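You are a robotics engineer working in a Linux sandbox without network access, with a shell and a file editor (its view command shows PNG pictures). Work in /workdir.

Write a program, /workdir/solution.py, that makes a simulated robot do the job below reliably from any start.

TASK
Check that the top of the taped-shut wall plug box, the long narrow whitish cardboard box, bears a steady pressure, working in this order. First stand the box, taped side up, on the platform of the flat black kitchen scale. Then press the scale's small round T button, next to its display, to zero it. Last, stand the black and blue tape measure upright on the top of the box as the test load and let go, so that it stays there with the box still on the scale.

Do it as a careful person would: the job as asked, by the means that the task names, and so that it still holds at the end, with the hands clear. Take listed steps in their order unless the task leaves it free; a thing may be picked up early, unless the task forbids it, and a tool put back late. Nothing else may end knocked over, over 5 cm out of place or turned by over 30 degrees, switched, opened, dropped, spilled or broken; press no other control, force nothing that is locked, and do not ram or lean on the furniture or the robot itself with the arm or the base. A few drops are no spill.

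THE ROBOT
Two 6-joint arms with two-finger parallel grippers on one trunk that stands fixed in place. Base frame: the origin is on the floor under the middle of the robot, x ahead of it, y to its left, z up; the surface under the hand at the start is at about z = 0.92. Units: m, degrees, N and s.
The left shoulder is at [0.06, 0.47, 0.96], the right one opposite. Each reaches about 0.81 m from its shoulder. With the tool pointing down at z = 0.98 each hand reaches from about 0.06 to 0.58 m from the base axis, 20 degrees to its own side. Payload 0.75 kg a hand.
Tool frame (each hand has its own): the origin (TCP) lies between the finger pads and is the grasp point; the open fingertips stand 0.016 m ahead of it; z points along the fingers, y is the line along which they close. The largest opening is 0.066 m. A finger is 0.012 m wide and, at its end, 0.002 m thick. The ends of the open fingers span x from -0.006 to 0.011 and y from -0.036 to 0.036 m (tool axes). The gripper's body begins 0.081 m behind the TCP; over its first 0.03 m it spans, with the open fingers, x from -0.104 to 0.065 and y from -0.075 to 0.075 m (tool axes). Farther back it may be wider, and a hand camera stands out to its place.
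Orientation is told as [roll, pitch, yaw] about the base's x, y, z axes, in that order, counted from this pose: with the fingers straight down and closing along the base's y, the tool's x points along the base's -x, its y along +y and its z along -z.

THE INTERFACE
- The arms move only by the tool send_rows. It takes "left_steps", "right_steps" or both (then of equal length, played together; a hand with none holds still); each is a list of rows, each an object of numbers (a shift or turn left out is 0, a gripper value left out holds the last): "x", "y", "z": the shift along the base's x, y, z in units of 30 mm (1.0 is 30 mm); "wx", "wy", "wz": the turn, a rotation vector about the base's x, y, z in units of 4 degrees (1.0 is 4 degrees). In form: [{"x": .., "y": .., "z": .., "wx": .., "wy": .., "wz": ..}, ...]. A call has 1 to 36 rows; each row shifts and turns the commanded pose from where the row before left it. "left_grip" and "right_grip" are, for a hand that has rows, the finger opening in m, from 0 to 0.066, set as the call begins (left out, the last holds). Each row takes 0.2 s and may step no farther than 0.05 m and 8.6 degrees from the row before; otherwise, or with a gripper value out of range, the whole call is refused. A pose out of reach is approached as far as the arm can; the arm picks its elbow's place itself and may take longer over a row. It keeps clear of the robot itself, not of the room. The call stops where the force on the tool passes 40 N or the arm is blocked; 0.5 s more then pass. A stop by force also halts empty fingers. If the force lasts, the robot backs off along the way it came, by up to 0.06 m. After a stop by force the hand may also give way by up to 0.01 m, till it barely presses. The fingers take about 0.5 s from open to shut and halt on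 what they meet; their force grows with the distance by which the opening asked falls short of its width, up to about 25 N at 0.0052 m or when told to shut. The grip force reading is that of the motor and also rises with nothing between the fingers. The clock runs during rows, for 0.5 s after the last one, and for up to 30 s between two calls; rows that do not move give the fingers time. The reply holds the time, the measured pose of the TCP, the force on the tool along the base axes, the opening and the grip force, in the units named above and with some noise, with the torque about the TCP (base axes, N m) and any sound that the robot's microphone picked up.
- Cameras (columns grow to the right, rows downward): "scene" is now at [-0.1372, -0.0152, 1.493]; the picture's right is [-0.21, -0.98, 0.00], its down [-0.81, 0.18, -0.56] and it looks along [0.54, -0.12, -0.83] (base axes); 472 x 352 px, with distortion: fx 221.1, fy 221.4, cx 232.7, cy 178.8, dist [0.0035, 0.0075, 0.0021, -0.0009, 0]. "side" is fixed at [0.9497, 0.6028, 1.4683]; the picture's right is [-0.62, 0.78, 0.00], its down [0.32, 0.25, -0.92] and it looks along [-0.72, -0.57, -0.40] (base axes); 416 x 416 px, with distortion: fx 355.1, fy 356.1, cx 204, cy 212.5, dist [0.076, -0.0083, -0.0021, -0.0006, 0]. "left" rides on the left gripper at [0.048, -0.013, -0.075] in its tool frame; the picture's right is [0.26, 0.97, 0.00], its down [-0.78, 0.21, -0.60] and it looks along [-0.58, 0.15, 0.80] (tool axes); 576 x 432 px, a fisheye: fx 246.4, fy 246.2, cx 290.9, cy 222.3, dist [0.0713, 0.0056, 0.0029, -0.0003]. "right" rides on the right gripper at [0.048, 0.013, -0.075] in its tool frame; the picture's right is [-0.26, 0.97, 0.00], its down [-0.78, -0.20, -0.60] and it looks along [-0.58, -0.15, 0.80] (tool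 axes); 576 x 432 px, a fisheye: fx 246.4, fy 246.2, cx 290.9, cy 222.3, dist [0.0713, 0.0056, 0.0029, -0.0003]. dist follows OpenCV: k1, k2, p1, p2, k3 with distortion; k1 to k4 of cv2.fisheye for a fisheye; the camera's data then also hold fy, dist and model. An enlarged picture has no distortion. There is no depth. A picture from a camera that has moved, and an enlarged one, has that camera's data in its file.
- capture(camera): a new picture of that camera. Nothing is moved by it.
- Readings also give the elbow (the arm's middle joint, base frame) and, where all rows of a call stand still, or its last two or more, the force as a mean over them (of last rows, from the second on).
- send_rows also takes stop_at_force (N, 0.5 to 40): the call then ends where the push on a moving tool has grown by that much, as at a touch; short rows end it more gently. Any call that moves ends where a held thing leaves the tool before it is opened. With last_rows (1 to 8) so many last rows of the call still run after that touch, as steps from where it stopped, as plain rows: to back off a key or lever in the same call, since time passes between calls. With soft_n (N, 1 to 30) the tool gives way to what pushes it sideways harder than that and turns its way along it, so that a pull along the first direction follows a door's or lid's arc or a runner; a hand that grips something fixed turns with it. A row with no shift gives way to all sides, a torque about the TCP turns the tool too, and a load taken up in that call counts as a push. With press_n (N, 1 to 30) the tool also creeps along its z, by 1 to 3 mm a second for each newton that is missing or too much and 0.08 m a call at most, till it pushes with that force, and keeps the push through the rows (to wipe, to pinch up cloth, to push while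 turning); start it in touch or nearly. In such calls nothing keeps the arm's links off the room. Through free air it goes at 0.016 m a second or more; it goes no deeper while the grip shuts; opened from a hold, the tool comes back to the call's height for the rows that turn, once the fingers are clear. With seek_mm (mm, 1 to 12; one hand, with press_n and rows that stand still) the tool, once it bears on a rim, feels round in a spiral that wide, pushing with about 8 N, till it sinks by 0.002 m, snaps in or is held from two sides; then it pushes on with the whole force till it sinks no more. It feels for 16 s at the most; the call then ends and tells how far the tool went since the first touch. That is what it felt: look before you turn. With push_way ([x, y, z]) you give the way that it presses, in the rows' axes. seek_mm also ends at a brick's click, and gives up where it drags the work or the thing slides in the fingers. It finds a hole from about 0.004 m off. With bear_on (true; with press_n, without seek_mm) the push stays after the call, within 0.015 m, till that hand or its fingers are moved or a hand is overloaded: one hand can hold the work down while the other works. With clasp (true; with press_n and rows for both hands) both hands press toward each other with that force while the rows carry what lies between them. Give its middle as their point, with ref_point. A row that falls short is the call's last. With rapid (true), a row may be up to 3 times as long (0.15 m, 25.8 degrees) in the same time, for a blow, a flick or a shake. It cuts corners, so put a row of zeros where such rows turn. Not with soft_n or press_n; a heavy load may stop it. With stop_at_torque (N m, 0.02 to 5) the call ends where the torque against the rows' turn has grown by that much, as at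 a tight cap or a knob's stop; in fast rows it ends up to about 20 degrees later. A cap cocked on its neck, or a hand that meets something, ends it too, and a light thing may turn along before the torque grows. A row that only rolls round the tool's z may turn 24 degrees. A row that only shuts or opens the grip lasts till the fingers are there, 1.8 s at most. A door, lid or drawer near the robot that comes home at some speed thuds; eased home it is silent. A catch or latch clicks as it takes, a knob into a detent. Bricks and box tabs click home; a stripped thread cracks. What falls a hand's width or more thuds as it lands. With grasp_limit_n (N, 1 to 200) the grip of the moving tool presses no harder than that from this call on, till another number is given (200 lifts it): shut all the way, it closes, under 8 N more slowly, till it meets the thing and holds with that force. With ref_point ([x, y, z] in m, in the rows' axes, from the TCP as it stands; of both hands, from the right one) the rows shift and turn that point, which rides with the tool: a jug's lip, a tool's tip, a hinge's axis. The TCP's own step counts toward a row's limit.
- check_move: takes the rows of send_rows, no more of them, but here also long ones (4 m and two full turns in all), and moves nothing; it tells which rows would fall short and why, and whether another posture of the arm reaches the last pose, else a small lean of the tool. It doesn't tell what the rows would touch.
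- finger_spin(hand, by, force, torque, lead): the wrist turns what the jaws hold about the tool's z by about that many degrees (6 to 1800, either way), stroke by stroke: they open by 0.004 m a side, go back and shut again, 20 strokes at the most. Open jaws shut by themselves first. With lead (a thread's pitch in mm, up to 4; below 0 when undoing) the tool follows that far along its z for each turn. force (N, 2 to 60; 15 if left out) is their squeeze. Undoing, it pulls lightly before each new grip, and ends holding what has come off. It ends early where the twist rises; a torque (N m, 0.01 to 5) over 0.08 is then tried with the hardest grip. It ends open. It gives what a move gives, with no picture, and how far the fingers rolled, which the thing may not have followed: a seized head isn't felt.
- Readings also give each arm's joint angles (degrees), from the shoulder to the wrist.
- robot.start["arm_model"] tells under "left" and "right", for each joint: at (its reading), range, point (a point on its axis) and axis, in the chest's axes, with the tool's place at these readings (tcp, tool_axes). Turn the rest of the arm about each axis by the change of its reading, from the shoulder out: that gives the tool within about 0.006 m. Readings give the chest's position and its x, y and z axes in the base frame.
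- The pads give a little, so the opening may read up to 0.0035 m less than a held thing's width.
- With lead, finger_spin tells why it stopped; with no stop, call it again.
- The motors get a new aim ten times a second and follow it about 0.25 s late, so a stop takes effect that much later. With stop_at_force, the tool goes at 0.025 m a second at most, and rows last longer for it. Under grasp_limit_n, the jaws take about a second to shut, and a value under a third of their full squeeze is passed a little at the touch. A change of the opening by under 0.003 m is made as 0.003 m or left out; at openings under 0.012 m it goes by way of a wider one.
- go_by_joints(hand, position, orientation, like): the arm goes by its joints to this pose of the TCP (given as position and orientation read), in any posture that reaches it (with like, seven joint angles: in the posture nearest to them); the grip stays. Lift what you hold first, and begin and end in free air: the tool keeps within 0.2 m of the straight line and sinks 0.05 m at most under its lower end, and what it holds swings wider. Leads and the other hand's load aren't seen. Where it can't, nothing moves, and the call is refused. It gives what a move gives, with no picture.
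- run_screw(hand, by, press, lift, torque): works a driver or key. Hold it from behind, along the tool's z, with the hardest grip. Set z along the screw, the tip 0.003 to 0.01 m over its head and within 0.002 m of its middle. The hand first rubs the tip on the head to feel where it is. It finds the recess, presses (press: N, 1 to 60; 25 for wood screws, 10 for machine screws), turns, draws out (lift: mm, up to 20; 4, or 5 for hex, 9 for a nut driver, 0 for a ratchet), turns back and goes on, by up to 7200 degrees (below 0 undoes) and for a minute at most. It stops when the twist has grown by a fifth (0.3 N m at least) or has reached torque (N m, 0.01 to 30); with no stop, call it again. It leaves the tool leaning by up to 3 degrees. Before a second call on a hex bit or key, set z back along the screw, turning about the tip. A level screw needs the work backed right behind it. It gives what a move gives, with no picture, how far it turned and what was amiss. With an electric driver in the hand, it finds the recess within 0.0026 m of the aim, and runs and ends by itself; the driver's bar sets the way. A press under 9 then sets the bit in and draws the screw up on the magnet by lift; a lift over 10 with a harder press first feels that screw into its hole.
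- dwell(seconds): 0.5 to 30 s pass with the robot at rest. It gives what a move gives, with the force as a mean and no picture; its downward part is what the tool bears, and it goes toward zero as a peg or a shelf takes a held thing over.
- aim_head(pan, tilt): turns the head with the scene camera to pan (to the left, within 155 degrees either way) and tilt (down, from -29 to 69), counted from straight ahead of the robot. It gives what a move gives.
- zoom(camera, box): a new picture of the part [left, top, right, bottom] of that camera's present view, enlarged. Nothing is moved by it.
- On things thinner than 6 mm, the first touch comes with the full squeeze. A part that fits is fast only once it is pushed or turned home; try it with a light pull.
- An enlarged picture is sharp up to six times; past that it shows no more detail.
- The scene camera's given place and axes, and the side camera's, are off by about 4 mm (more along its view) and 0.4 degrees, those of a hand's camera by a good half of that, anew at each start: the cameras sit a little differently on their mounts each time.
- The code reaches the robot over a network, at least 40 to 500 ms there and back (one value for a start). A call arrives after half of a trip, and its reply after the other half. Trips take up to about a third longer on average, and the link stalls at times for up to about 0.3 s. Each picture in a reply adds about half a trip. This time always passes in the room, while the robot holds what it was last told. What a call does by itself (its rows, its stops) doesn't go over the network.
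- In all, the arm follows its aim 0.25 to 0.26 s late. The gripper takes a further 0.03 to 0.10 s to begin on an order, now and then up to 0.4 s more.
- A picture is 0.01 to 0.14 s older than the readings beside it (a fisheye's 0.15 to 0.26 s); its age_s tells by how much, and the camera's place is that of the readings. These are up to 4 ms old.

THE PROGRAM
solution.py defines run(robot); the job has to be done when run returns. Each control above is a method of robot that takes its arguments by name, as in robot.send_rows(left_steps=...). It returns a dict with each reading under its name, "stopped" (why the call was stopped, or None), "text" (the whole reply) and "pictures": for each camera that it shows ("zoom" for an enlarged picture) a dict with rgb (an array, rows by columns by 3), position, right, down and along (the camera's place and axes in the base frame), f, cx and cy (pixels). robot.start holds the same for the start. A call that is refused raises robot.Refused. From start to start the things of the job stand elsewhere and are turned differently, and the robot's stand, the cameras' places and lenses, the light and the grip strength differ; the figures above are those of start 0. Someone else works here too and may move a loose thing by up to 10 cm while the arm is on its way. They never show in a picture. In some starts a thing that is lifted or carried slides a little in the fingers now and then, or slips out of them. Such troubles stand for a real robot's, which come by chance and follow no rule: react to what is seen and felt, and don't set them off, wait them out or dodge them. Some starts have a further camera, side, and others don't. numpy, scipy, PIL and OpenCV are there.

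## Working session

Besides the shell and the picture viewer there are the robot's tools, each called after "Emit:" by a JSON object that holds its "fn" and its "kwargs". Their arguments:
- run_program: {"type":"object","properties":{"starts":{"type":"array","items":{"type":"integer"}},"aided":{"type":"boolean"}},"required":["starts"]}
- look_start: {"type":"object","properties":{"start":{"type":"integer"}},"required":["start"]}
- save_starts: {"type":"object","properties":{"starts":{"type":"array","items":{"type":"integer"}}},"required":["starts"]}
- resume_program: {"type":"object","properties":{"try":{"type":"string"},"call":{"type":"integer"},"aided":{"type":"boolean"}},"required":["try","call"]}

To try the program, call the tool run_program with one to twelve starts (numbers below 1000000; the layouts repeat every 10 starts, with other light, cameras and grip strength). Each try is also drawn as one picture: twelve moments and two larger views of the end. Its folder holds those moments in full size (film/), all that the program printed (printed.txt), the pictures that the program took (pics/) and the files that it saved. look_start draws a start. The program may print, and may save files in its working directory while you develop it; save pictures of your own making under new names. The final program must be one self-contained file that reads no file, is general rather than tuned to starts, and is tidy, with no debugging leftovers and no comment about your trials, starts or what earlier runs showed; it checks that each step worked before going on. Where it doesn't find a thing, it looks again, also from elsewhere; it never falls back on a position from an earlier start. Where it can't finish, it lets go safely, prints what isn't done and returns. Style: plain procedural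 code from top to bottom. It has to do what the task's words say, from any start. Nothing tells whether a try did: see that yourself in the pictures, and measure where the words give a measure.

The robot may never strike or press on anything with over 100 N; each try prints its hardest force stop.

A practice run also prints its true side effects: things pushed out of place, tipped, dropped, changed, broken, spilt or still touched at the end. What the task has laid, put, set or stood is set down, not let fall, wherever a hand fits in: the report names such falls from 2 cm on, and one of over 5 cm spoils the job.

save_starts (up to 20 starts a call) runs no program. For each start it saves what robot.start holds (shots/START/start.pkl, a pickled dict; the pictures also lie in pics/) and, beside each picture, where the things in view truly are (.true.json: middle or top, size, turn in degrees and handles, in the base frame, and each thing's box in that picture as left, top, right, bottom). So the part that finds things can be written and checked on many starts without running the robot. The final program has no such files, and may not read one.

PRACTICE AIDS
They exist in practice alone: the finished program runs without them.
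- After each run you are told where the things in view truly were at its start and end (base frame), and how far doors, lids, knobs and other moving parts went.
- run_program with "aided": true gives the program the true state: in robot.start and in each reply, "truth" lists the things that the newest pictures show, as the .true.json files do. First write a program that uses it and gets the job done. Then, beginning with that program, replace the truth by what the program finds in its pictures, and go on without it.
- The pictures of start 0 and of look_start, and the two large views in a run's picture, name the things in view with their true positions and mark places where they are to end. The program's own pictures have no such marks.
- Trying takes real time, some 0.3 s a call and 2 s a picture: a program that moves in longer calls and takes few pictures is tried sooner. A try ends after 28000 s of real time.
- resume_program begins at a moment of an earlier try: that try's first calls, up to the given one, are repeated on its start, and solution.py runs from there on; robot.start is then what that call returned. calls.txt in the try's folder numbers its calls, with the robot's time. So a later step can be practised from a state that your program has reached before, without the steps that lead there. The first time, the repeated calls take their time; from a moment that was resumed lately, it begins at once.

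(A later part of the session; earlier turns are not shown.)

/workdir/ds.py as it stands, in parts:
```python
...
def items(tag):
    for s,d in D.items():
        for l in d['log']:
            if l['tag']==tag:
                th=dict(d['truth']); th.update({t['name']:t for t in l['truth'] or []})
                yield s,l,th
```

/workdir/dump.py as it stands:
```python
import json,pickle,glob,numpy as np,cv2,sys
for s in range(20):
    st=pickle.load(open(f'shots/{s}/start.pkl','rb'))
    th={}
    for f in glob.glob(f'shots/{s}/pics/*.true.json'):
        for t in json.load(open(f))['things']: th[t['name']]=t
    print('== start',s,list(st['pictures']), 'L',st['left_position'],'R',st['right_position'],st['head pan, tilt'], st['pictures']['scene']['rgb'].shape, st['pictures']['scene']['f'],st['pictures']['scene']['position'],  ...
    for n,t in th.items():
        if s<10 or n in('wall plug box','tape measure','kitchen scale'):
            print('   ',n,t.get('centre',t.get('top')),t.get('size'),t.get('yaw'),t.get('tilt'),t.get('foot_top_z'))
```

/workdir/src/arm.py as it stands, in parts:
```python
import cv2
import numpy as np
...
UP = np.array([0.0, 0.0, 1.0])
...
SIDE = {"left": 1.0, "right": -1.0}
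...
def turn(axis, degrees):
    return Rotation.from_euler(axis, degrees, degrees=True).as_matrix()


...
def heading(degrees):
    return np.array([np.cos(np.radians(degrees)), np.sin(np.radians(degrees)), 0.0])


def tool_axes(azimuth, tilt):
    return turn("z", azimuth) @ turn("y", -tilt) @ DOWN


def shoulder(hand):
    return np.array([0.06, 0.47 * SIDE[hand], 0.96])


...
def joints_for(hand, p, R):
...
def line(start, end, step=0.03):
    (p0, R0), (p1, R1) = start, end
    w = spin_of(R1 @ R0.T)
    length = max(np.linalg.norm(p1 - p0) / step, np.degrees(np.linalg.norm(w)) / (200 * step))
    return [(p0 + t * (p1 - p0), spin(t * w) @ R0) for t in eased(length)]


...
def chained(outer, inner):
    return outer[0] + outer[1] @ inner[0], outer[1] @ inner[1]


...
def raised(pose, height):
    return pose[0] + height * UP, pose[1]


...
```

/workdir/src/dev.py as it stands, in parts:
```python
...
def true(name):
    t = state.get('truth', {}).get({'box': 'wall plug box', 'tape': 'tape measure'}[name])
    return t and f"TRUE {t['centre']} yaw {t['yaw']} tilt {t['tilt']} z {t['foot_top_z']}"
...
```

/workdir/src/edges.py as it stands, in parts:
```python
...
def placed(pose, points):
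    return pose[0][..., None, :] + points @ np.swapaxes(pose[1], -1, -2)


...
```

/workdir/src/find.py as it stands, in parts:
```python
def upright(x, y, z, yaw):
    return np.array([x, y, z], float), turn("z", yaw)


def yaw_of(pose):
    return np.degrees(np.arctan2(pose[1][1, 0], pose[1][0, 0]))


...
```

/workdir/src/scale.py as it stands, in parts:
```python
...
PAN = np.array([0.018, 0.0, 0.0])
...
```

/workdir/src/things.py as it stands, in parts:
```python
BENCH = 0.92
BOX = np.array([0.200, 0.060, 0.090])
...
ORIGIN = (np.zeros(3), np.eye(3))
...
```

```bash
cd /workdir && ls runs/006_start0 runs/006_start0/pics | head -100; cat mont.py; cat t1.py; cat ds.py
```

```text
runs/006_start0:
calls.pkl
calls.txt
film
film.png
log.txt
pics
printed.txt
solution.py

runs/006_start0/pics:
000_left.json
000_left.png
000_right.json
000_right.png
000_scene.json
000_scene.png
000_side.json
000_side.png
005_scene.json
005_scene.png
006_zoom.json
006_zoom.png
007_scene.json
007_scene.png
008_zoom.json
008_zoom.png
013_left.json
013_left.png
017_left.json
017_left.png
020_left.json
020_left.png
024_left.json
024_left.png
028_left.json
028_left.png
031_left.json
031_left.png
035_left.json
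035_left.png
038_zoom.json
038_zoom.png
042_left.json
042_left.png
047_left.json
047_left.png
048_zoom.json
048_zoom.png
052_zoom.json
052_zoom.png
056_zoom.json
056_zoom.png
059_zoom.json
059_zoom.png
062_zoom.json
062_zoom.png
064_zoom.json
064_zoom.png
066_zoom.json
066_zoom.png
068_zoom.json
068_zoom.png
071_zoom.json
071_zoom.png
073_zoom.json
073_zoom.png
075_zoom.json
075_zoom.png
077_zoom.json
077_zoom.png
079_left.json
079_left.png
083_zoom.json
083_zoom.png
086_zoom.json
086_zoom.png
import sys,cv2,numpy as np
def mont(files,out,cols=3,h=None,labels=None):
    ims=[cv2.imread(f) if isinstance(f,str) else f for f in files]
    H=h or max(i.shape[0] for i in ims)
    ims=[cv2.resize(i,(int(i.shape[1]*H/i.shape[0]),H),interpolation=cv2.INTER_CUBIC if H>i.shape[0] else cv2.INTER_AREA) for i in ims]
    W=max(i.shape[1] for i in ims)
    rows=(len(ims)+cols-1)//cols
    M=np.zeros((rows*H,cols*W,3),np.uint8)
    for k,i in enumerate(ims):
        i=i.copy()
        lab=labels[k] if labels else (files[k].split('/')[-1] if isinstance(files[k],str) else str(k))
        cv2.putText(i,str(lab),(4,16),0,0.5,(0,255,0),1)
        M[k//cols*H:k//cols*H+H,k%cols*W:k%cols*W+i.shape[1]]=i
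    cv2.imwrite(out,M)
if __name__=='__main__':
    mont(sys.argv[4:],sys.argv[1],int(sys.argv[2]),int(sys.argv[3]) or None)
from ds import *
import time
for f in ('arm','edges','things','tape','scale','find'): exec(open(f'src/{f}.py').read())
def tpose(t): return np.array(t['centre']),turn('z',t['yaw'])
def draw(pic,pose,edges,k=1):
    im=cv2.resize(pic['rgb'][:,:,::-1],None,fx=k,fy=k,interpolation=cv2.INTER_CUBIC)
    for u in project(pic,placed(pose,edges[0])): cv2.circle(im,tuple(np.int32(np.clip((u+.5)*k,-1e4,1e4))),1,(0,0,255),-1)
    return im
def diff(a,b): return np.round((a[0]-b[0])*1e3,1),np.round(np.degrees(spin_of(a[1]@b[1].T)),1)
import pickle,glob,numpy as np,cv2
from mont import mont
np.set_printoptions(suppress=True,linewidth=200,precision=4)
D={int(f.split('start')[1].split('/')[0]):pickle.load(open(f,'rb')) for f in sorted(glob.glob('/workdir/runs/00[45]_start*/data.pkl'))}
def items(tag):
    for s,d in D.items():
        for l in d['log']:
            if l['tag']==tag:
                th=dict(d['truth']); th.update({t['name']:t for t in l['truth'] or []})
                yield s,l,th
```

```bash
cd /workdir && P=runs/006_start0/pics; python3 mont.py v/a.png 4 330 $P/028_left.png $P/035_left.png $P/042_left.png $P/047_left.png $P/038_zoom.png $P/048_zoom.png $P/056_zoom.png $P/059_zoom.png $P/066_zoom.png $P/068_zoom.png $P/079_left.png $P/086_zoom.png
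```

```text
(no output)
```

View /workdir/v/a.png

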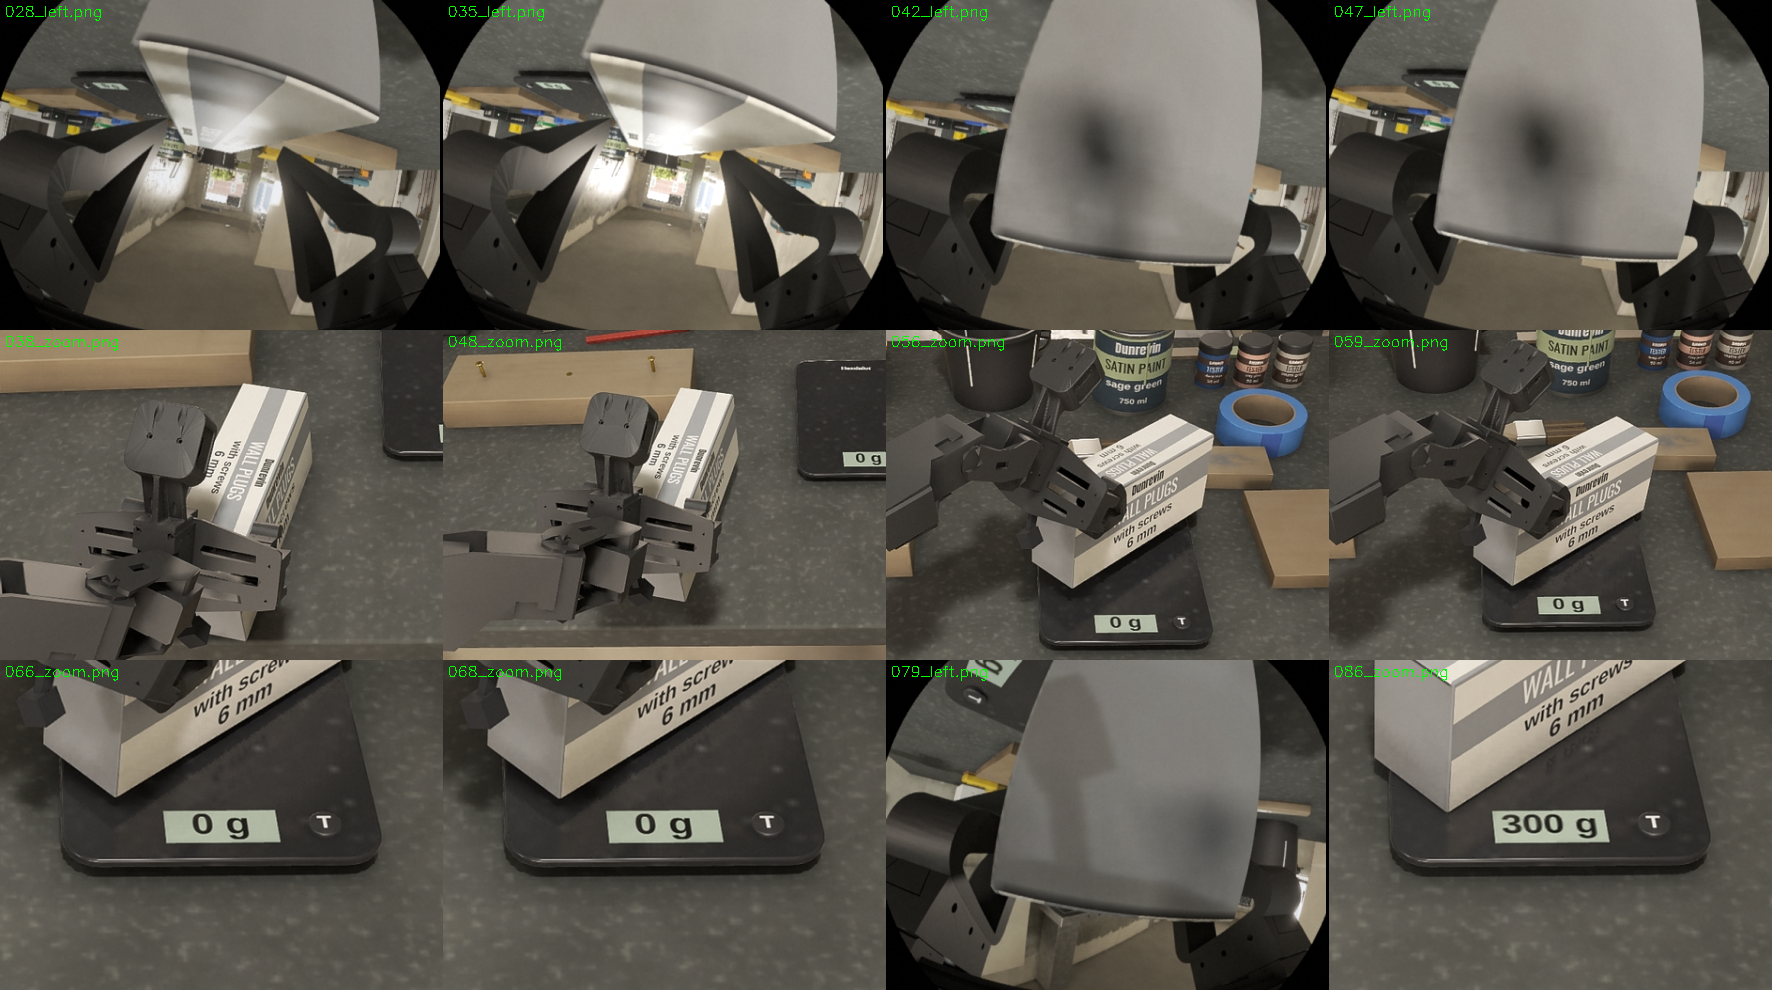

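View /workdir/runs/006_start0/film.png

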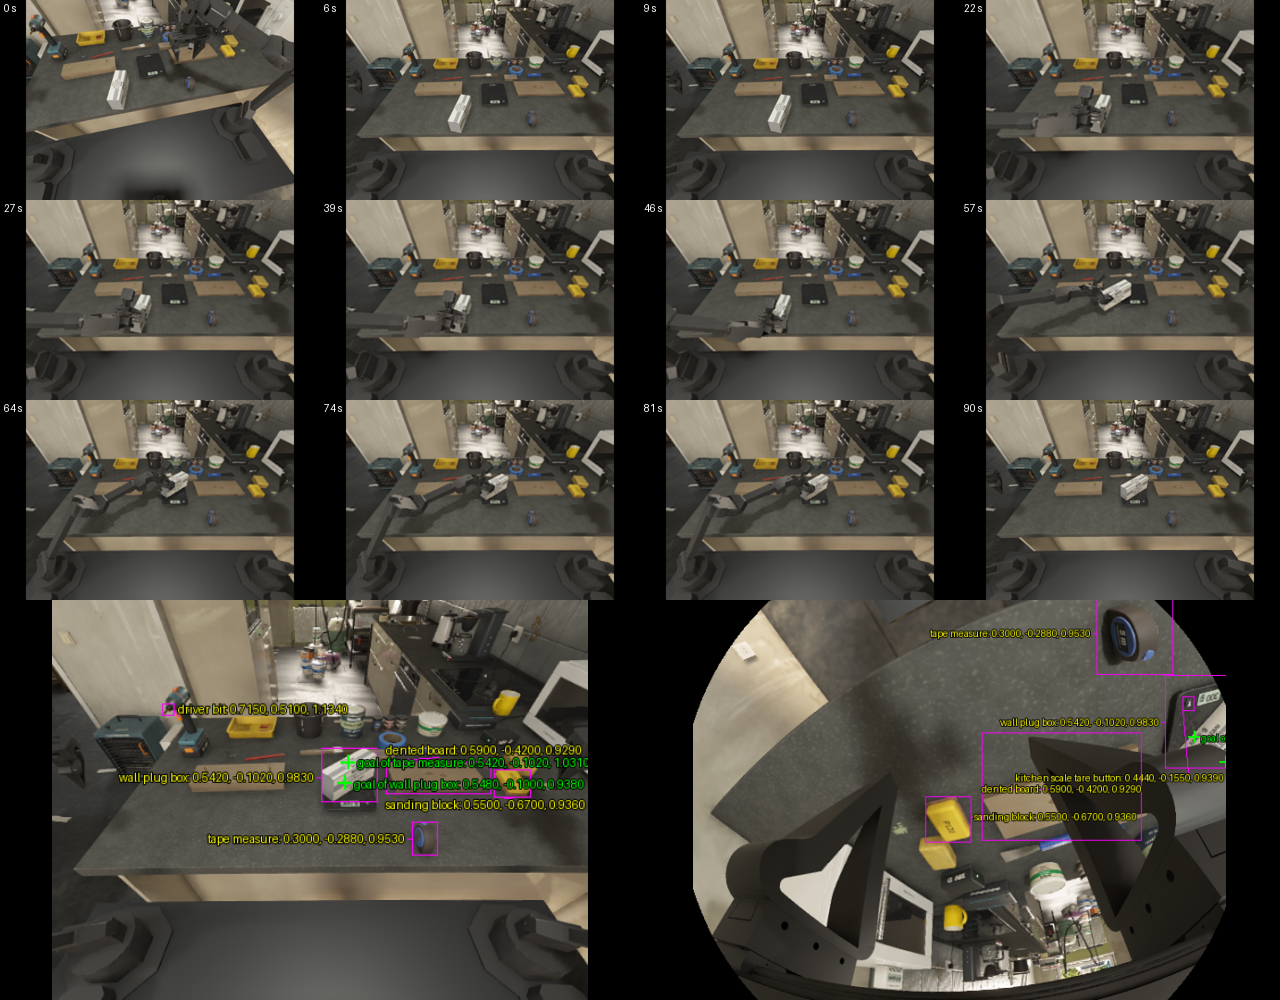

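```bash
cd /workdir && P=runs/006_start0/pics; python3 mont.py v/a.png 6 200 $P/068_zoom.png $P/071_zoom.png $P/073_zoom.png $P/075_zoom.png $P/077_zoom.png $P/083_zoom.png; python3 dump.py 2>/dev/null | head -24; cat runs/006_start0/printed.txt; python3 - <<'E'
import pickle
L=pickle.load(open('/workdir/runs/006_start0/calls.pkl','rb'))
print(L[32][3]['text'])
print(L[5][3].keys())
for t in L[3][3]['truth']: print(t)
E
```

```text
== start 0 ['scene', 'right', 'left', 'side'] L [0.2998, 0.4698, 1.1582] R [0.2783, -0.2197, 1.1594] [-12.3, 56.2] (352, 472, 3) 221.1 [-0.1372 -0.0152  1.493 ] [-0.0003, 0.0001, 0.9599]
    wall plug box [0.335, 0.104, 0.965] [0.2, 0.06, 0.09] 167.0 0 [0.92, 1.01]
    kitchen scale pan [0.548, -0.1, 0.938] [0.146, 0.14] -90.0 None None
    kitchen scale tare button [0.444, -0.155, 0.939] None None None None
    tape measure [0.3, -0.288, 0.953] [0.072, 0.032, 0.067] 4.0 1 [0.92, 0.987]
    left batten screw [0.576, 0.39, 0.975] None None None None
    kitchen scale [0.53, -0.1, 0.929] [0.17, 0.22, 0.018] -90.0 0 [0.92, 0.938]
    screw batten [0.58, 0.28, 0.942] [0.32, 0.1, 0.044] -88.0 0 [0.92, 0.964]
    driver bit [0.715, 0.51, 1.134] None None None None
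    dented board [0.59, -0.42, 0.929] [0.32, 0.15, 0.018] -89.0 0 [0.92, 0.938]
== start 1 ['scene', 'right', 'left', 'side'] L [0.2946, 0.197, 1.1592] R [0.2738, -0.0965, 1.1589] [11.3, 43.2] (352, 472, 3) 213.7 [-0.1249  0.0164  1.5108] [-0.0001, 0.0001, 0.9601]
    wall plug box [0.379, 0.318, 0.965] [0.2, 0.06, 0.09] -15.0 0 [0.92, 1.01]
    kitchen scale pan [0.548, 0.0, 0.938] [0.146, 0.14] -90.0 None None
    kitchen scale tare button [0.444, -0.055, 0.939] None None None None
    tape measure [0.419, -0.259, 0.953] [0.072, 0.032, 0.067] 104.0 1 [0.92, 0.987]
    right batten screw [0.584, 0.27, 0.975] None None None None
    kitchen scale [0.53, 0.0, 0.929] [0.17, 0.22, 0.018] -90.0 0 [0.92, 0.938]
    screw batten [0.58, 0.38, 0.942] [0.32, 0.1, 0.044] -88.0 0 [0.92, 0.964]
== start 2 ['scene', 'right', 'left', 'side'] L [0.281, 0.2164, 1.1595] R [0.2773, -0.087, 1.1587] [14.8, 51.7] (352, 472, 3) 219.8 [-0.1334  0.0195  1.4989] [0.0002, 0.0001, 0.9599]
    wall plug box [0.324, 0.254, 0.965] [0.2, 0.06, 0.09] 26.0 0 [0.92, 1.01]
    kitchen scale pan [0.548, 0.0, 0.938] [0.146, 0.14] -90.0 None None
    kitchen scale tare button [0.444, -0.055, 0.939] None None None None
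    tape measure [0.352, -0.126, 0.953] [0.072, 0.032, 0.067] 39.0 1 [0.92, 0.987]
    kitchen scale [0.53, 0.0, 0.929] [0.17, 0.22, 0.018] -90.0 0 [0.92, 0.938]
time: 45.6
left_position: [0.2936, 0.1237, 0.9824]
left_orientation: [-1.4, -52.3, -11.1]
left_ft_force: [-2.4, -0.7, 6.2]
left_mean force: [-2.45, -0.57, 6.55]
left_wrist_torque: [0.24, -0.08, 0.56]
left_grip_width: 0.0585
left_grasp_force: 24.5
left_joint angles: [75.7, 0.8, 0.0, 120.3, -64.4, 51.3, 103.5]
left_elbow: [0.0762, 0.4081, 1.259]
right_position: [0.2696, -0.5217, 1.1813]
right_orientation: [0.8, -9.6, -9.9]
right_ft_force: [1.4, -0.6, 1.5]
right_mean force: [2.18, -0.56, 1.07]
right_wrist_torque: [-0.02, 0.01, -0.02]
right_grip_width: 0.066
right_grasp_force: 0.0
right_joint angles: [-15.4, -28.2, 0.0, 93.4, 1.7, 105.3, -5.0]
right_elbow: [-0.0259, -0.446, 1.253]
left joints allow a turn about the tool's z of: [280.0, -70.0]
chest position: [-0.0004, 0.0001, 0.9599]
chest axes: [[1.0, 0.0, 0.0001], [0.0, 1.0, 0.0], [-0.0001, 0.0, 1.0]]
head pan, tilt: [0.0, 44.9]
dict_keys(['stopped', 'text', 'taken', 'truth'])
{'name': 'wall plug box', 'centre': [0.335, 0.104, 0.965], 'size': [0.2, 0.06, 0.09], 'yaw': 167.0, 'tilt': 0, 'foot_top_z': [0.92, 1.01]}
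{'name': 'kitchen scale pan', 'top': [0.548, -0.1, 0.938], 'size': [0.146, 0.14], 'yaw': -90.0}
{'name': 'kitchen scale tare button', 'centre': [0.444, -0.155, 0.939], 'handles': [[0.444, -0.155, 0.941]], 'moves': 'slides', 'axis': [0.0, 0.0, -1.0], 'now': -0.0, 'shut_open': [0.0, 0.002]}
{'name': 'tape measure', 'centre': [0.3, -0.288, 0.953], 'size': [0.072, 0.032, 0.067], 'yaw': 4.0, 'tilt': 1, 'foot_top_z': [0.92, 0.987]}
{'name': 'left batten screw', 'centre': [0.576, 0.39, 0.975], 'moves': 'slides', 'axis': [0.0, 0.0, -1.0], 'now': 0.0, 'shut_open': [0.0, 0.022]}
{'name': 'sanding block', 'centre': [0.55, -0.67, 0.936], 'size': [0.11, 0.066, 0.032], 'yaw': -5.0, 'tilt': 0, 'foot_top_z': [0.92, 0.952]}
{'name': 'dented board', 'centre': [0.59, -0.42, 0.929], 'size': [0.32, 0.15, 0.018], 'yaw': -89.0, 'tilt': 0, 'foot_top_z': [0.92, 0.938]}
{'name': 'driver bit', 'centre': [0.715, 0.51, 1.134], 'moves': 'turns', 'axis': [-1.0, 0.0, 0.0], 'pivot': [0.79, 0.51, 1.134], 'now': 0.0, 'shut_open': [0.0, 360.0]}
```

View /workdir/v/a.png

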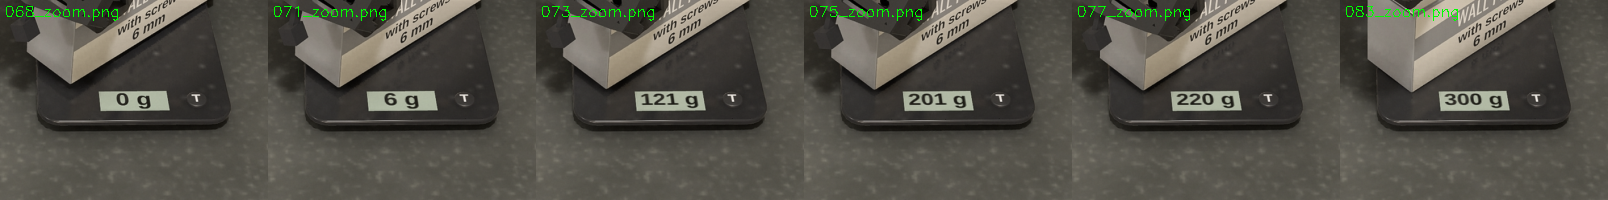

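```bash
cd /workdir
python3 - <<'E'
import json,glob,pickle
for s in range(10):
    T={}
    for f in glob.glob(f'/workdir/shots/{s}/pics/*.true.json')+glob.glob(f'/workdir/shots/{s+10}/pics/*.true.json'):
        j=json.load(open(f))
        for t in (j if isinstance(j,list) else j.get('things',j)):
            T[t['name']]=t
    g=lambda n:(T[n]['centre'][:2],T[n]['yaw']) if n in T else None
    print(s,'box',g('wall plug box'),'tape',g('tape measure'),'scale',g('kitchen scale'),'batten',g('screw batten'),'board',g('dented board'))
st=pickle.load(open('/workdir/shots/0/start.pkl','rb'))
for j in st['arm_model']['left']['joints'] if 'joints' in st['arm_model']['left'] else st['arm_model']['left']: print(j)
E
```

```text
0 box ([0.335, 0.104], 167.0) tape ([0.3, -0.288], 4.0) scale ([0.53, -0.1], -90.0) batten ([0.58, 0.28], -88.0) board ([0.59, -0.42], -89.0)
1 box ([0.379, 0.318], -15.0) tape ([0.419, -0.259], 104.0) scale ([0.53, 0.0], -90.0) batten ([0.58, 0.38], -88.0) board ([0.59, -0.32], -89.0)
2 box ([0.324, 0.254], 26.0) tape ([0.352, -0.126], 39.0) scale ([0.53, 0.0], -90.0) batten ([0.58, 0.38], -88.0) board ([0.59, -0.32], -89.0)
3 box ([0.449, 0.148], -5.0) tape ([0.325, -0.235], -38.0) scale ([0.53, 0.0], -90.0) batten None board None
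4 box ([0.301, 0.195], -56.0) tape ([0.307, -0.214], 178.0) scale ([0.53, 0.0], -90.0) batten ([0.58, 0.38], -88.0) board ([0.59, -0.32], -89.0)
5 box ([0.295, 0.211], -118.0) tape ([0.332, -0.11], 178.0) scale ([0.53, 0.1], -90.0) batten None board ([0.59, -0.22], -89.0)
6 box ([0.496, 0.339], -96.0) tape ([0.415, -0.211], -7.0) scale ([0.58, 0.05], -90.0) batten None board None
7 box ([0.333, 0.248], 109.0) tape ([0.434, -0.291], -55.0) scale ([0.53, 0.0], -90.0) batten ([0.58, 0.38], -88.0) board ([0.59, -0.32], -89.0)
8 box ([0.377, 0.143], -178.0) tape ([0.439, -0.293], -122.0) scale ([0.53, -0.1], -90.0) batten ([0.58, 0.28], -88.0) board ([0.59, -0.42], -89.0)
9 box ([0.303, 0.226], -109.0) tape ([0.358, -0.282], -40.0) scale ([0.53, 0.0], -90.0) batten None board None
at
range
point
axis
slides
tcp
tool_axes
```

```bash
cd /workdir && python3 - <<'E'
import pickle
st=pickle.load(open('/workdir/shots/0/start.pkl','rb'))
for h in ('left','right'):
    for k,v in st['arm_model'][h].items(): print(h,k,v)
E
ls; ls shots/0/pics; P=shots; python3 mont.py v/a.png 4 330 $P/3/pics/*scene.png $P/5/pics/*scene.png $P/6/pics/*scene.png $P/9/pics/*scene.png $P/3/pics/*side.png $P/5/pics/*side.png $P/6/pics/*side.png $P/8/pics/*scene.png
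```

```text
left at [0.08, -19.35, 0.0, 90.88, -0.08, 108.92, 0.04]
left range [[-175.0, 175.0], [-104.0, 70.0], [0.0, 0.0], [2.0, 178.0], [-175.0, 175.0], [-105.0, 126.0], [-175.0, 175.0]]
left point [[0.06, 0.47, -0.0481], [0.06, 0.47, 0.0], [0.06, 0.47, 0.0], [0.0168, 0.4701, 0.3028], [0.2065, 0.4698, 0.3662], [0.3013, 0.4697, 0.3978], [0.3005, 0.4698, 0.2931]]
left axis [[0.0, 0.0, -1.0], [0.0013, 1.0, 0.0], [0.0, 0.0, 0.0], [0.0013, 1.0, 0.0], [-0.9485, 0.0013, -0.3169], [0.0009, 1.0, 0.0013], [0.0078, -0.0013, 1.0]]
left slides [False, False, False, False, False, False, False]
left tcp [0.2998, 0.4699, 0.1981]
left tool_axes [[-1.0, -0.0006, 0.007], [-0.0006, 1.0, 0.0013], [-0.007, 0.0013, -1.0]]
right at [48.9, -1.77, 0.0, 72.82, 0.01, 109.52, 48.84]
right range [[-175.0, 175.0], [-104.0, 70.0], [0.0, 0.0], [2.0, 178.0], [-175.0, 175.0], [-105.0, 126.0], [-175.0, 175.0]]
right point [[0.06, -0.47, -0.048], [0.06, -0.47, 0.0], [0.06, -0.47, 0.0], [0.093, -0.4321, 0.3017], [0.2174, -0.2896, 0.3666], [0.2796, -0.2183, 0.3991], [0.2789, -0.2191, 0.2944]]
right axis [[0.0, 0.0, 1.0], [-0.7536, 0.6574, 0.0], [0.0, 0.0, 0.0], [-0.7536, 0.6574, 0.0], [0.6217, 0.7127, 0.3247], [-0.7536, 0.6573, 0.0002], [-0.0067, -0.0074, -1.0]]
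right slides [False, False, False, False, False, False, False]
right tcp [0.2783, -0.2198, 0.1994]
right tool_axes [[-1.0, -0.0003, 0.0059], [-0.0004, 1.0, -0.0074], [-0.0059, -0.0074, -1.0]]
build.py
ds.py
dump.py
exp1.py
fing.pkl
fingerfit.py
fingerfit2.py
kin.py
mont.py
pics
runs
shots
solution.py
src
start0
t1.py
t2.py
t3.py
t4.py
v
000_left.json
000_left.png
000_left.true.json
000_right.json
000_right.png
000_right.true.json
000_scene.json
000_scene.png
000_scene.true.json
000_side.json
000_side.png
000_side.true.json
```

View /workdir/v/a.png

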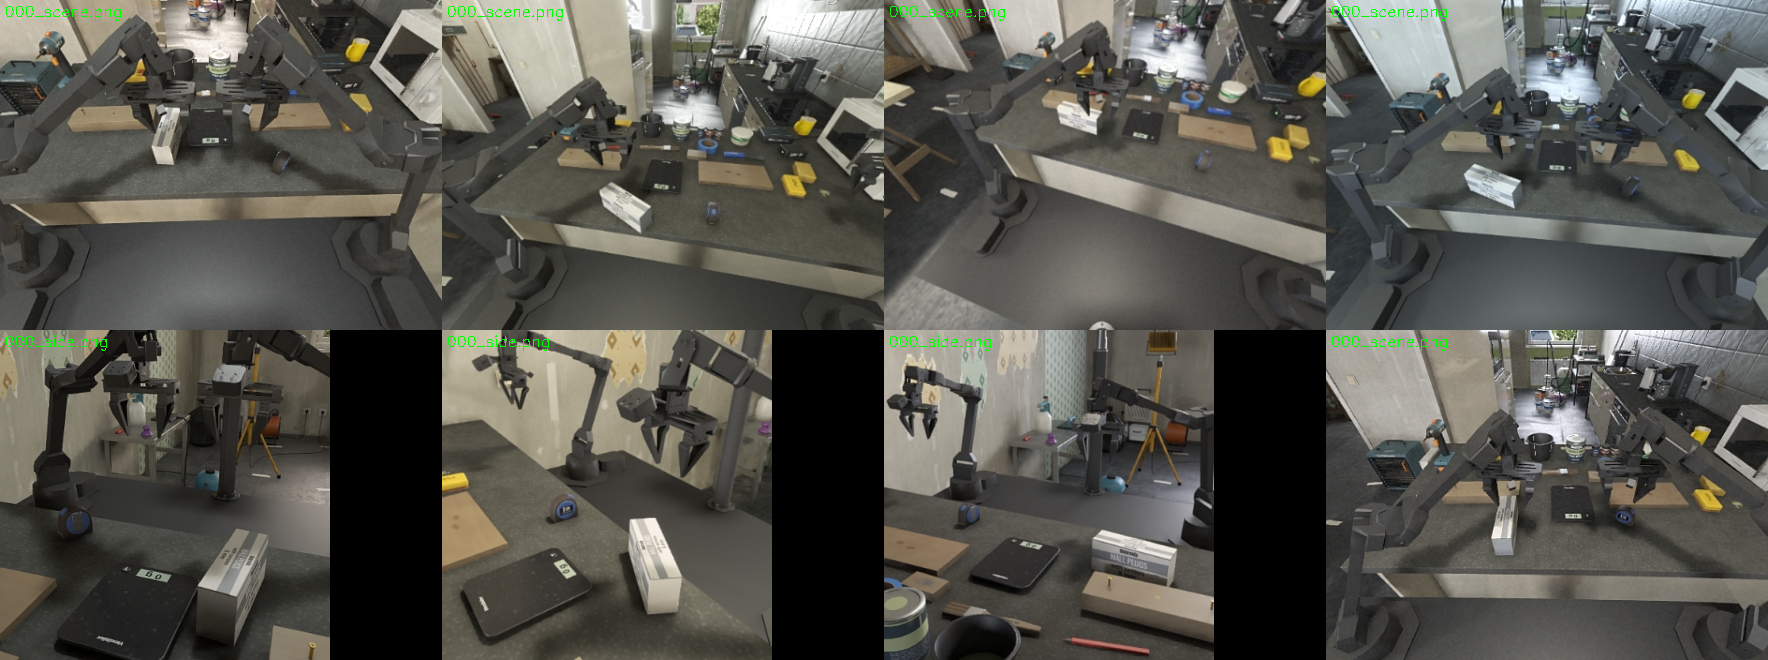

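```bash
cd /workdir && cat > src/plan.py <<'E'


HALF = {"box": BOX / 2, "tape": np.array([0.036, 0.020, 0.0335])}
GRASP = {"box": np.array([-0.040, 0.0, 0.023]), "tape": np.array([-0.004, 0.0, 0.012])}
TILTS = {"box": range(25, 56, 5), "tape": range(25, 61, 5)}
GRIPPER = np.array([[0, 0.036, 0.016], [0, -0.036, 0.016], [0.065, 0, -0.085], [0, 0.08, -0.085], [0, -0.08, -0.085],
                    [-0.104, 0, -0.09], [0.04, 0, -0.14], [0.04, 0, -0.2]])
CORNERS = np.mgrid[-1:2, -1:2:2, -1:2:2].reshape(3, -1).T
HOVER = 0.03


def strain(hand, pose):
    """How near the pose is to the arm's limits; over 1 is out of bounds."""
    (_, upper, _, roll, bend, twist), reach = joints_for(hand, *pose)
    return max((reach - 0.5) / 0.085, (0.3 - reach) / 0.1, (40 - bend) / 28, (bend - 90) / 28,
               (abs(roll) - 100) / 60, (abs(twist) - 100) / 60, (upper - 110) / 40, 0)


def bearing(hand, point):
    d = point - shoulder(hand)
    return np.degrees(np.arctan2(d[1], d[0]))


def level(pose, height):
    return upright(*pose[0][:2], height, yaw_of(pose))


def gap(points, kind, pose):
    """The least distance from the points to a thing."""
    return np.linalg.norm(np.maximum(np.abs((points - pose[0]) @ pose[1]) - HALF[kind], 0), axis=1).min()


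def standoff(thing, hold, back, up):
    """The tool's pose behind and above its place on the thing."""
    p, R = chained(thing, hold)
    return p - back * np.cross(R[:, 1], UP) + up * UP, R


def best_plan(kind, start, landings, others):
    """The hand, hold and route that take the thing to one of the landings with the least strain, or None.

    A landing is the tool's azimuth there, the thing's middle, and the point from which it is brought in."""
    plans = []
    for hand, end, tilt, lift in product(SIDE, (0, 180), TILTS[kind], (0.04, 0.095)):
        hold = turn("z", end) @ GRASP[kind], tool_axes(end, tilt)
        reaching = [standoff(start, hold, back, up) for back, up in ((0.04, 0.13), (0.02, 0.06), (0, 0))]
        for azimuth, middle, entry in landings:
            goal = middle, turn("z", azimuth - end)
            route = [raised(start, lift), (np.r_[entry[:2], max(middle[2] + HOVER, start[0][2] + lift)], goal[1]),
                     raised(goal, HOVER)]
            worst = max(strain(hand, pose) for pose in reaching + [chained(route[-1], hold)])
            if worst < 1:
                way = route[:1] + line(*route[:2], 0.05)
                worst = max([worst] + [strain(hand, chained(pose, hold)) for pose in way + line(*route[1:], 0.05)])
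                swept = np.concatenate([placed(pose, GRIPPER) for pose in reaching + [chained(pose, hold) for pose in way]]
                                       + [placed(pose, CORNERS * HALF[kind]) for pose in way])
                if worst < 1 and all(gap(swept, *other) > 0.025 for other in others):
                    plans.append((max(worst, 0.6) + 0.008 * tilt + 8 * lift, hand, hold, route, goal))
    return min(plans, key=lambda plan: plan[0])[1:] if plans else None


def landings_on_scale(scale):
    """Across the platform, so that the display and the button stay free."""
    middle = chained(scale, (PAN + BOX[2] / 2 * UP, ORIGIN[1]))[0]
    azimuths = yaw_of(scale) + np.array([-90, -80, -70, -60, -50, 75, 85, 95])
    return [(a, middle, middle - 0.17 * heading(a) - 0.03 * scale[1][:, 0]) for a in azimuths]


def landings_on_box(box):
    middle = box[0] + (BOX[2] / 2 + HALF["tape"][2]) * UP
    front = -np.sign(box[1][0, 1]) * box[1][:, 1]
    return [(a, middle, middle - 0.08 * heading(a) + 0.10 * front) for a in range(-90, 91, 10)]


def plan_move(kind, start, landings, others):
    """A plan to the landings, or else to a free spot on the bench from which a hand can take it there."""
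    plan = best_plan(kind, start, landings, others)
    for y, azimuth in product((0.0, 0.08, -0.08), (0, 30, -30)):
        spot = upright(0.335 - HALF[kind][0] / 4, y, BENCH + HALF[kind][2], azimuth)
        if not plan and best_plan(kind, spot, landings, others):
            plan = best_plan(kind, start, [(a, spot[0], spot[0]) for a in (azimuth, azimuth + 180)], others)
    return plan
E
sed -i 's/^import cv2$/from itertools import product\n\nimport cv2/' src/arm.py
cat > t5.py <<'E'
import time
for f in ('arm','edges','things','tape','scale','find','plan'): exec(open(f'/workdir/src/{f}.py').read())
L=[((0.335,0.104,167),(0.3,-0.288,4),(0.53,-0.1)),((0.379,0.318,-15),(0.419,-0.259,104),(0.53,0)),((0.324,0.254,26),(0.352,-0.126,39),(0.53,0)),
((0.449,0.148,-5),(0.325,-0.235,-38),(0.53,0)),((0.301,0.195,-56),(0.307,-0.214,178),(0.53,0)),((0.295,0.211,-118),(0.332,-0.11,178),(0.53,0.1)),
((0.496,0.339,-96),(0.415,-0.211,-7),(0.58,0.05)),((0.333,0.248,109),(0.434,-0.291,-55),(0.53,0)),((0.377,0.143,-178),(0.439,-0.293,-122),(0.53,-0.1)),((0.303,0.226,-109),(0.358,-0.282,-40),(0.53,0))]
def desc(kind,start,plan):
    if not plan: return 'NONE'
    hand,hold,route,goal=plan
    tilt=np.degrees(np.arccos(-hold[1][2,2]))
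    az=lambda P:np.degrees(np.arctan2(*chained(P,hold)[1][1::-1,2]))
    return f"{hand[0]} tilt {tilt:.0f} az {az(start):.0f}->{az(goal):.0f} lift {route[0][0][2]-start[0][2]:.2f} s {strain(hand,chained(start,hold)):.2f} {strain(hand,chained(route[-1],hold)):.2f} to {np.round(goal[0][:2],2)}"
def solve(b,t,s):
    scale=upright(*s,0.938,0); box=upright(*b[:2],0.965,b[2]); tape=upright(*t[:2],0.9535,t[2]); out=[]
    for k in range(2):
        p=plan_move('box',box,landings_on_scale(scale),[('tape',tape)]); out.append('B '+desc('box',box,p))
        if not p: return out
        box=p[3]
        if box[0][2]>0.97: break
    for k in range(2):
        p=plan_move('tape',tape,landings_on_box(box),[('box',box)]); out.append('T '+desc('tape',tape,p))
        if not p: return out
        tape=p[3]
        if tape[0][2]>0.97: break
    return out
if __name__=='__main__':
    for i,l in enumerate(L):
        t0=time.time(); print(i,' | '.join(solve(*l)),round(time.time()-t0,1))
E
python3 t5.py
```

```text
0 B l tilt 55 az -13->-50 lift 0.04 s 0.08 0.93 to [ 0.55 -0.1 ] | T r tilt 45 az 4->30 lift 0.04 s 0.55 0.57 to [ 0.55 -0.1 ] 0.5
1 B l tilt 45 az -15->-60 lift 0.04 s 0.54 0.59 to [0.55 0.  ] | T r tilt 60 az 104->50 lift 0.04 s 0.37 0.68 to [0.55 0.  ] 0.5
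2 B l tilt 45 az 26->-60 lift 0.04 s 0.23 0.59 to [0.55 0.  ] | T r tilt 60 az 39->20 lift 0.04 s 0.79 0.88 to [0.55 0.  ] 0.4
3 B l tilt 45 az -5->-60 lift 0.04 s 0.00 0.59 to [0.55 0.  ] | T r tilt 60 az -38->40 lift 0.04 s 0.49 0.67 to [0.55 0.  ] 0.5
4 B l tilt 45 az -56->-60 lift 0.04 s 0.59 0.59 to [0.55 0.  ] | T r tilt 60 az -2->40 lift 0.04 s 0.39 0.67 to [0.55 0.  ] 0.4
5 B l tilt 30 az -118->-60 lift 0.04 s 0.05 0.55 to [0.55 0.1 ] | T r tilt 25 az -2->0 lift 0.04 s 0.00 0.55 to [0.33 0.  ] | T l tilt 45 az 0->-50 lift 0.04 s 0.08 0.60 to [0.55 0.1 ] 1.2
6 B l tilt 45 az -96->-50 lift 0.04 s 0.17 0.60 to [0.6  0.05] | T r tilt 25 az -7->0 lift 0.04 s 0.00 0.55 to [0.33 0.  ] | T l tilt 60 az 0->-40 lift 0.04 s 0.11 0.72 to [0.6  0.05] 1.0
7 B l tilt 45 az -71->-60 lift 0.04 s 0.22 0.59 to [0.55 0.  ] | T r tilt 60 az -55->40 lift 0.04 s 0.39 0.67 to [0.55 0.  ] 0.4
8 B l tilt 55 az 2->-50 lift 0.04 s 0.13 0.93 to [ 0.55 -0.1 ] | T r tilt 45 az 58->30 lift 0.04 s 0.02 0.57 to [ 0.55 -0.1 ] 0.5
9 B l tilt 45 az -109->-60 lift 0.04 s 0.21 0.59 to [0.55 0.  ] | T r tilt 60 az -40->40 lift 0.04 s 0.47 0.67 to [0.55 0.  ] 0.4
```

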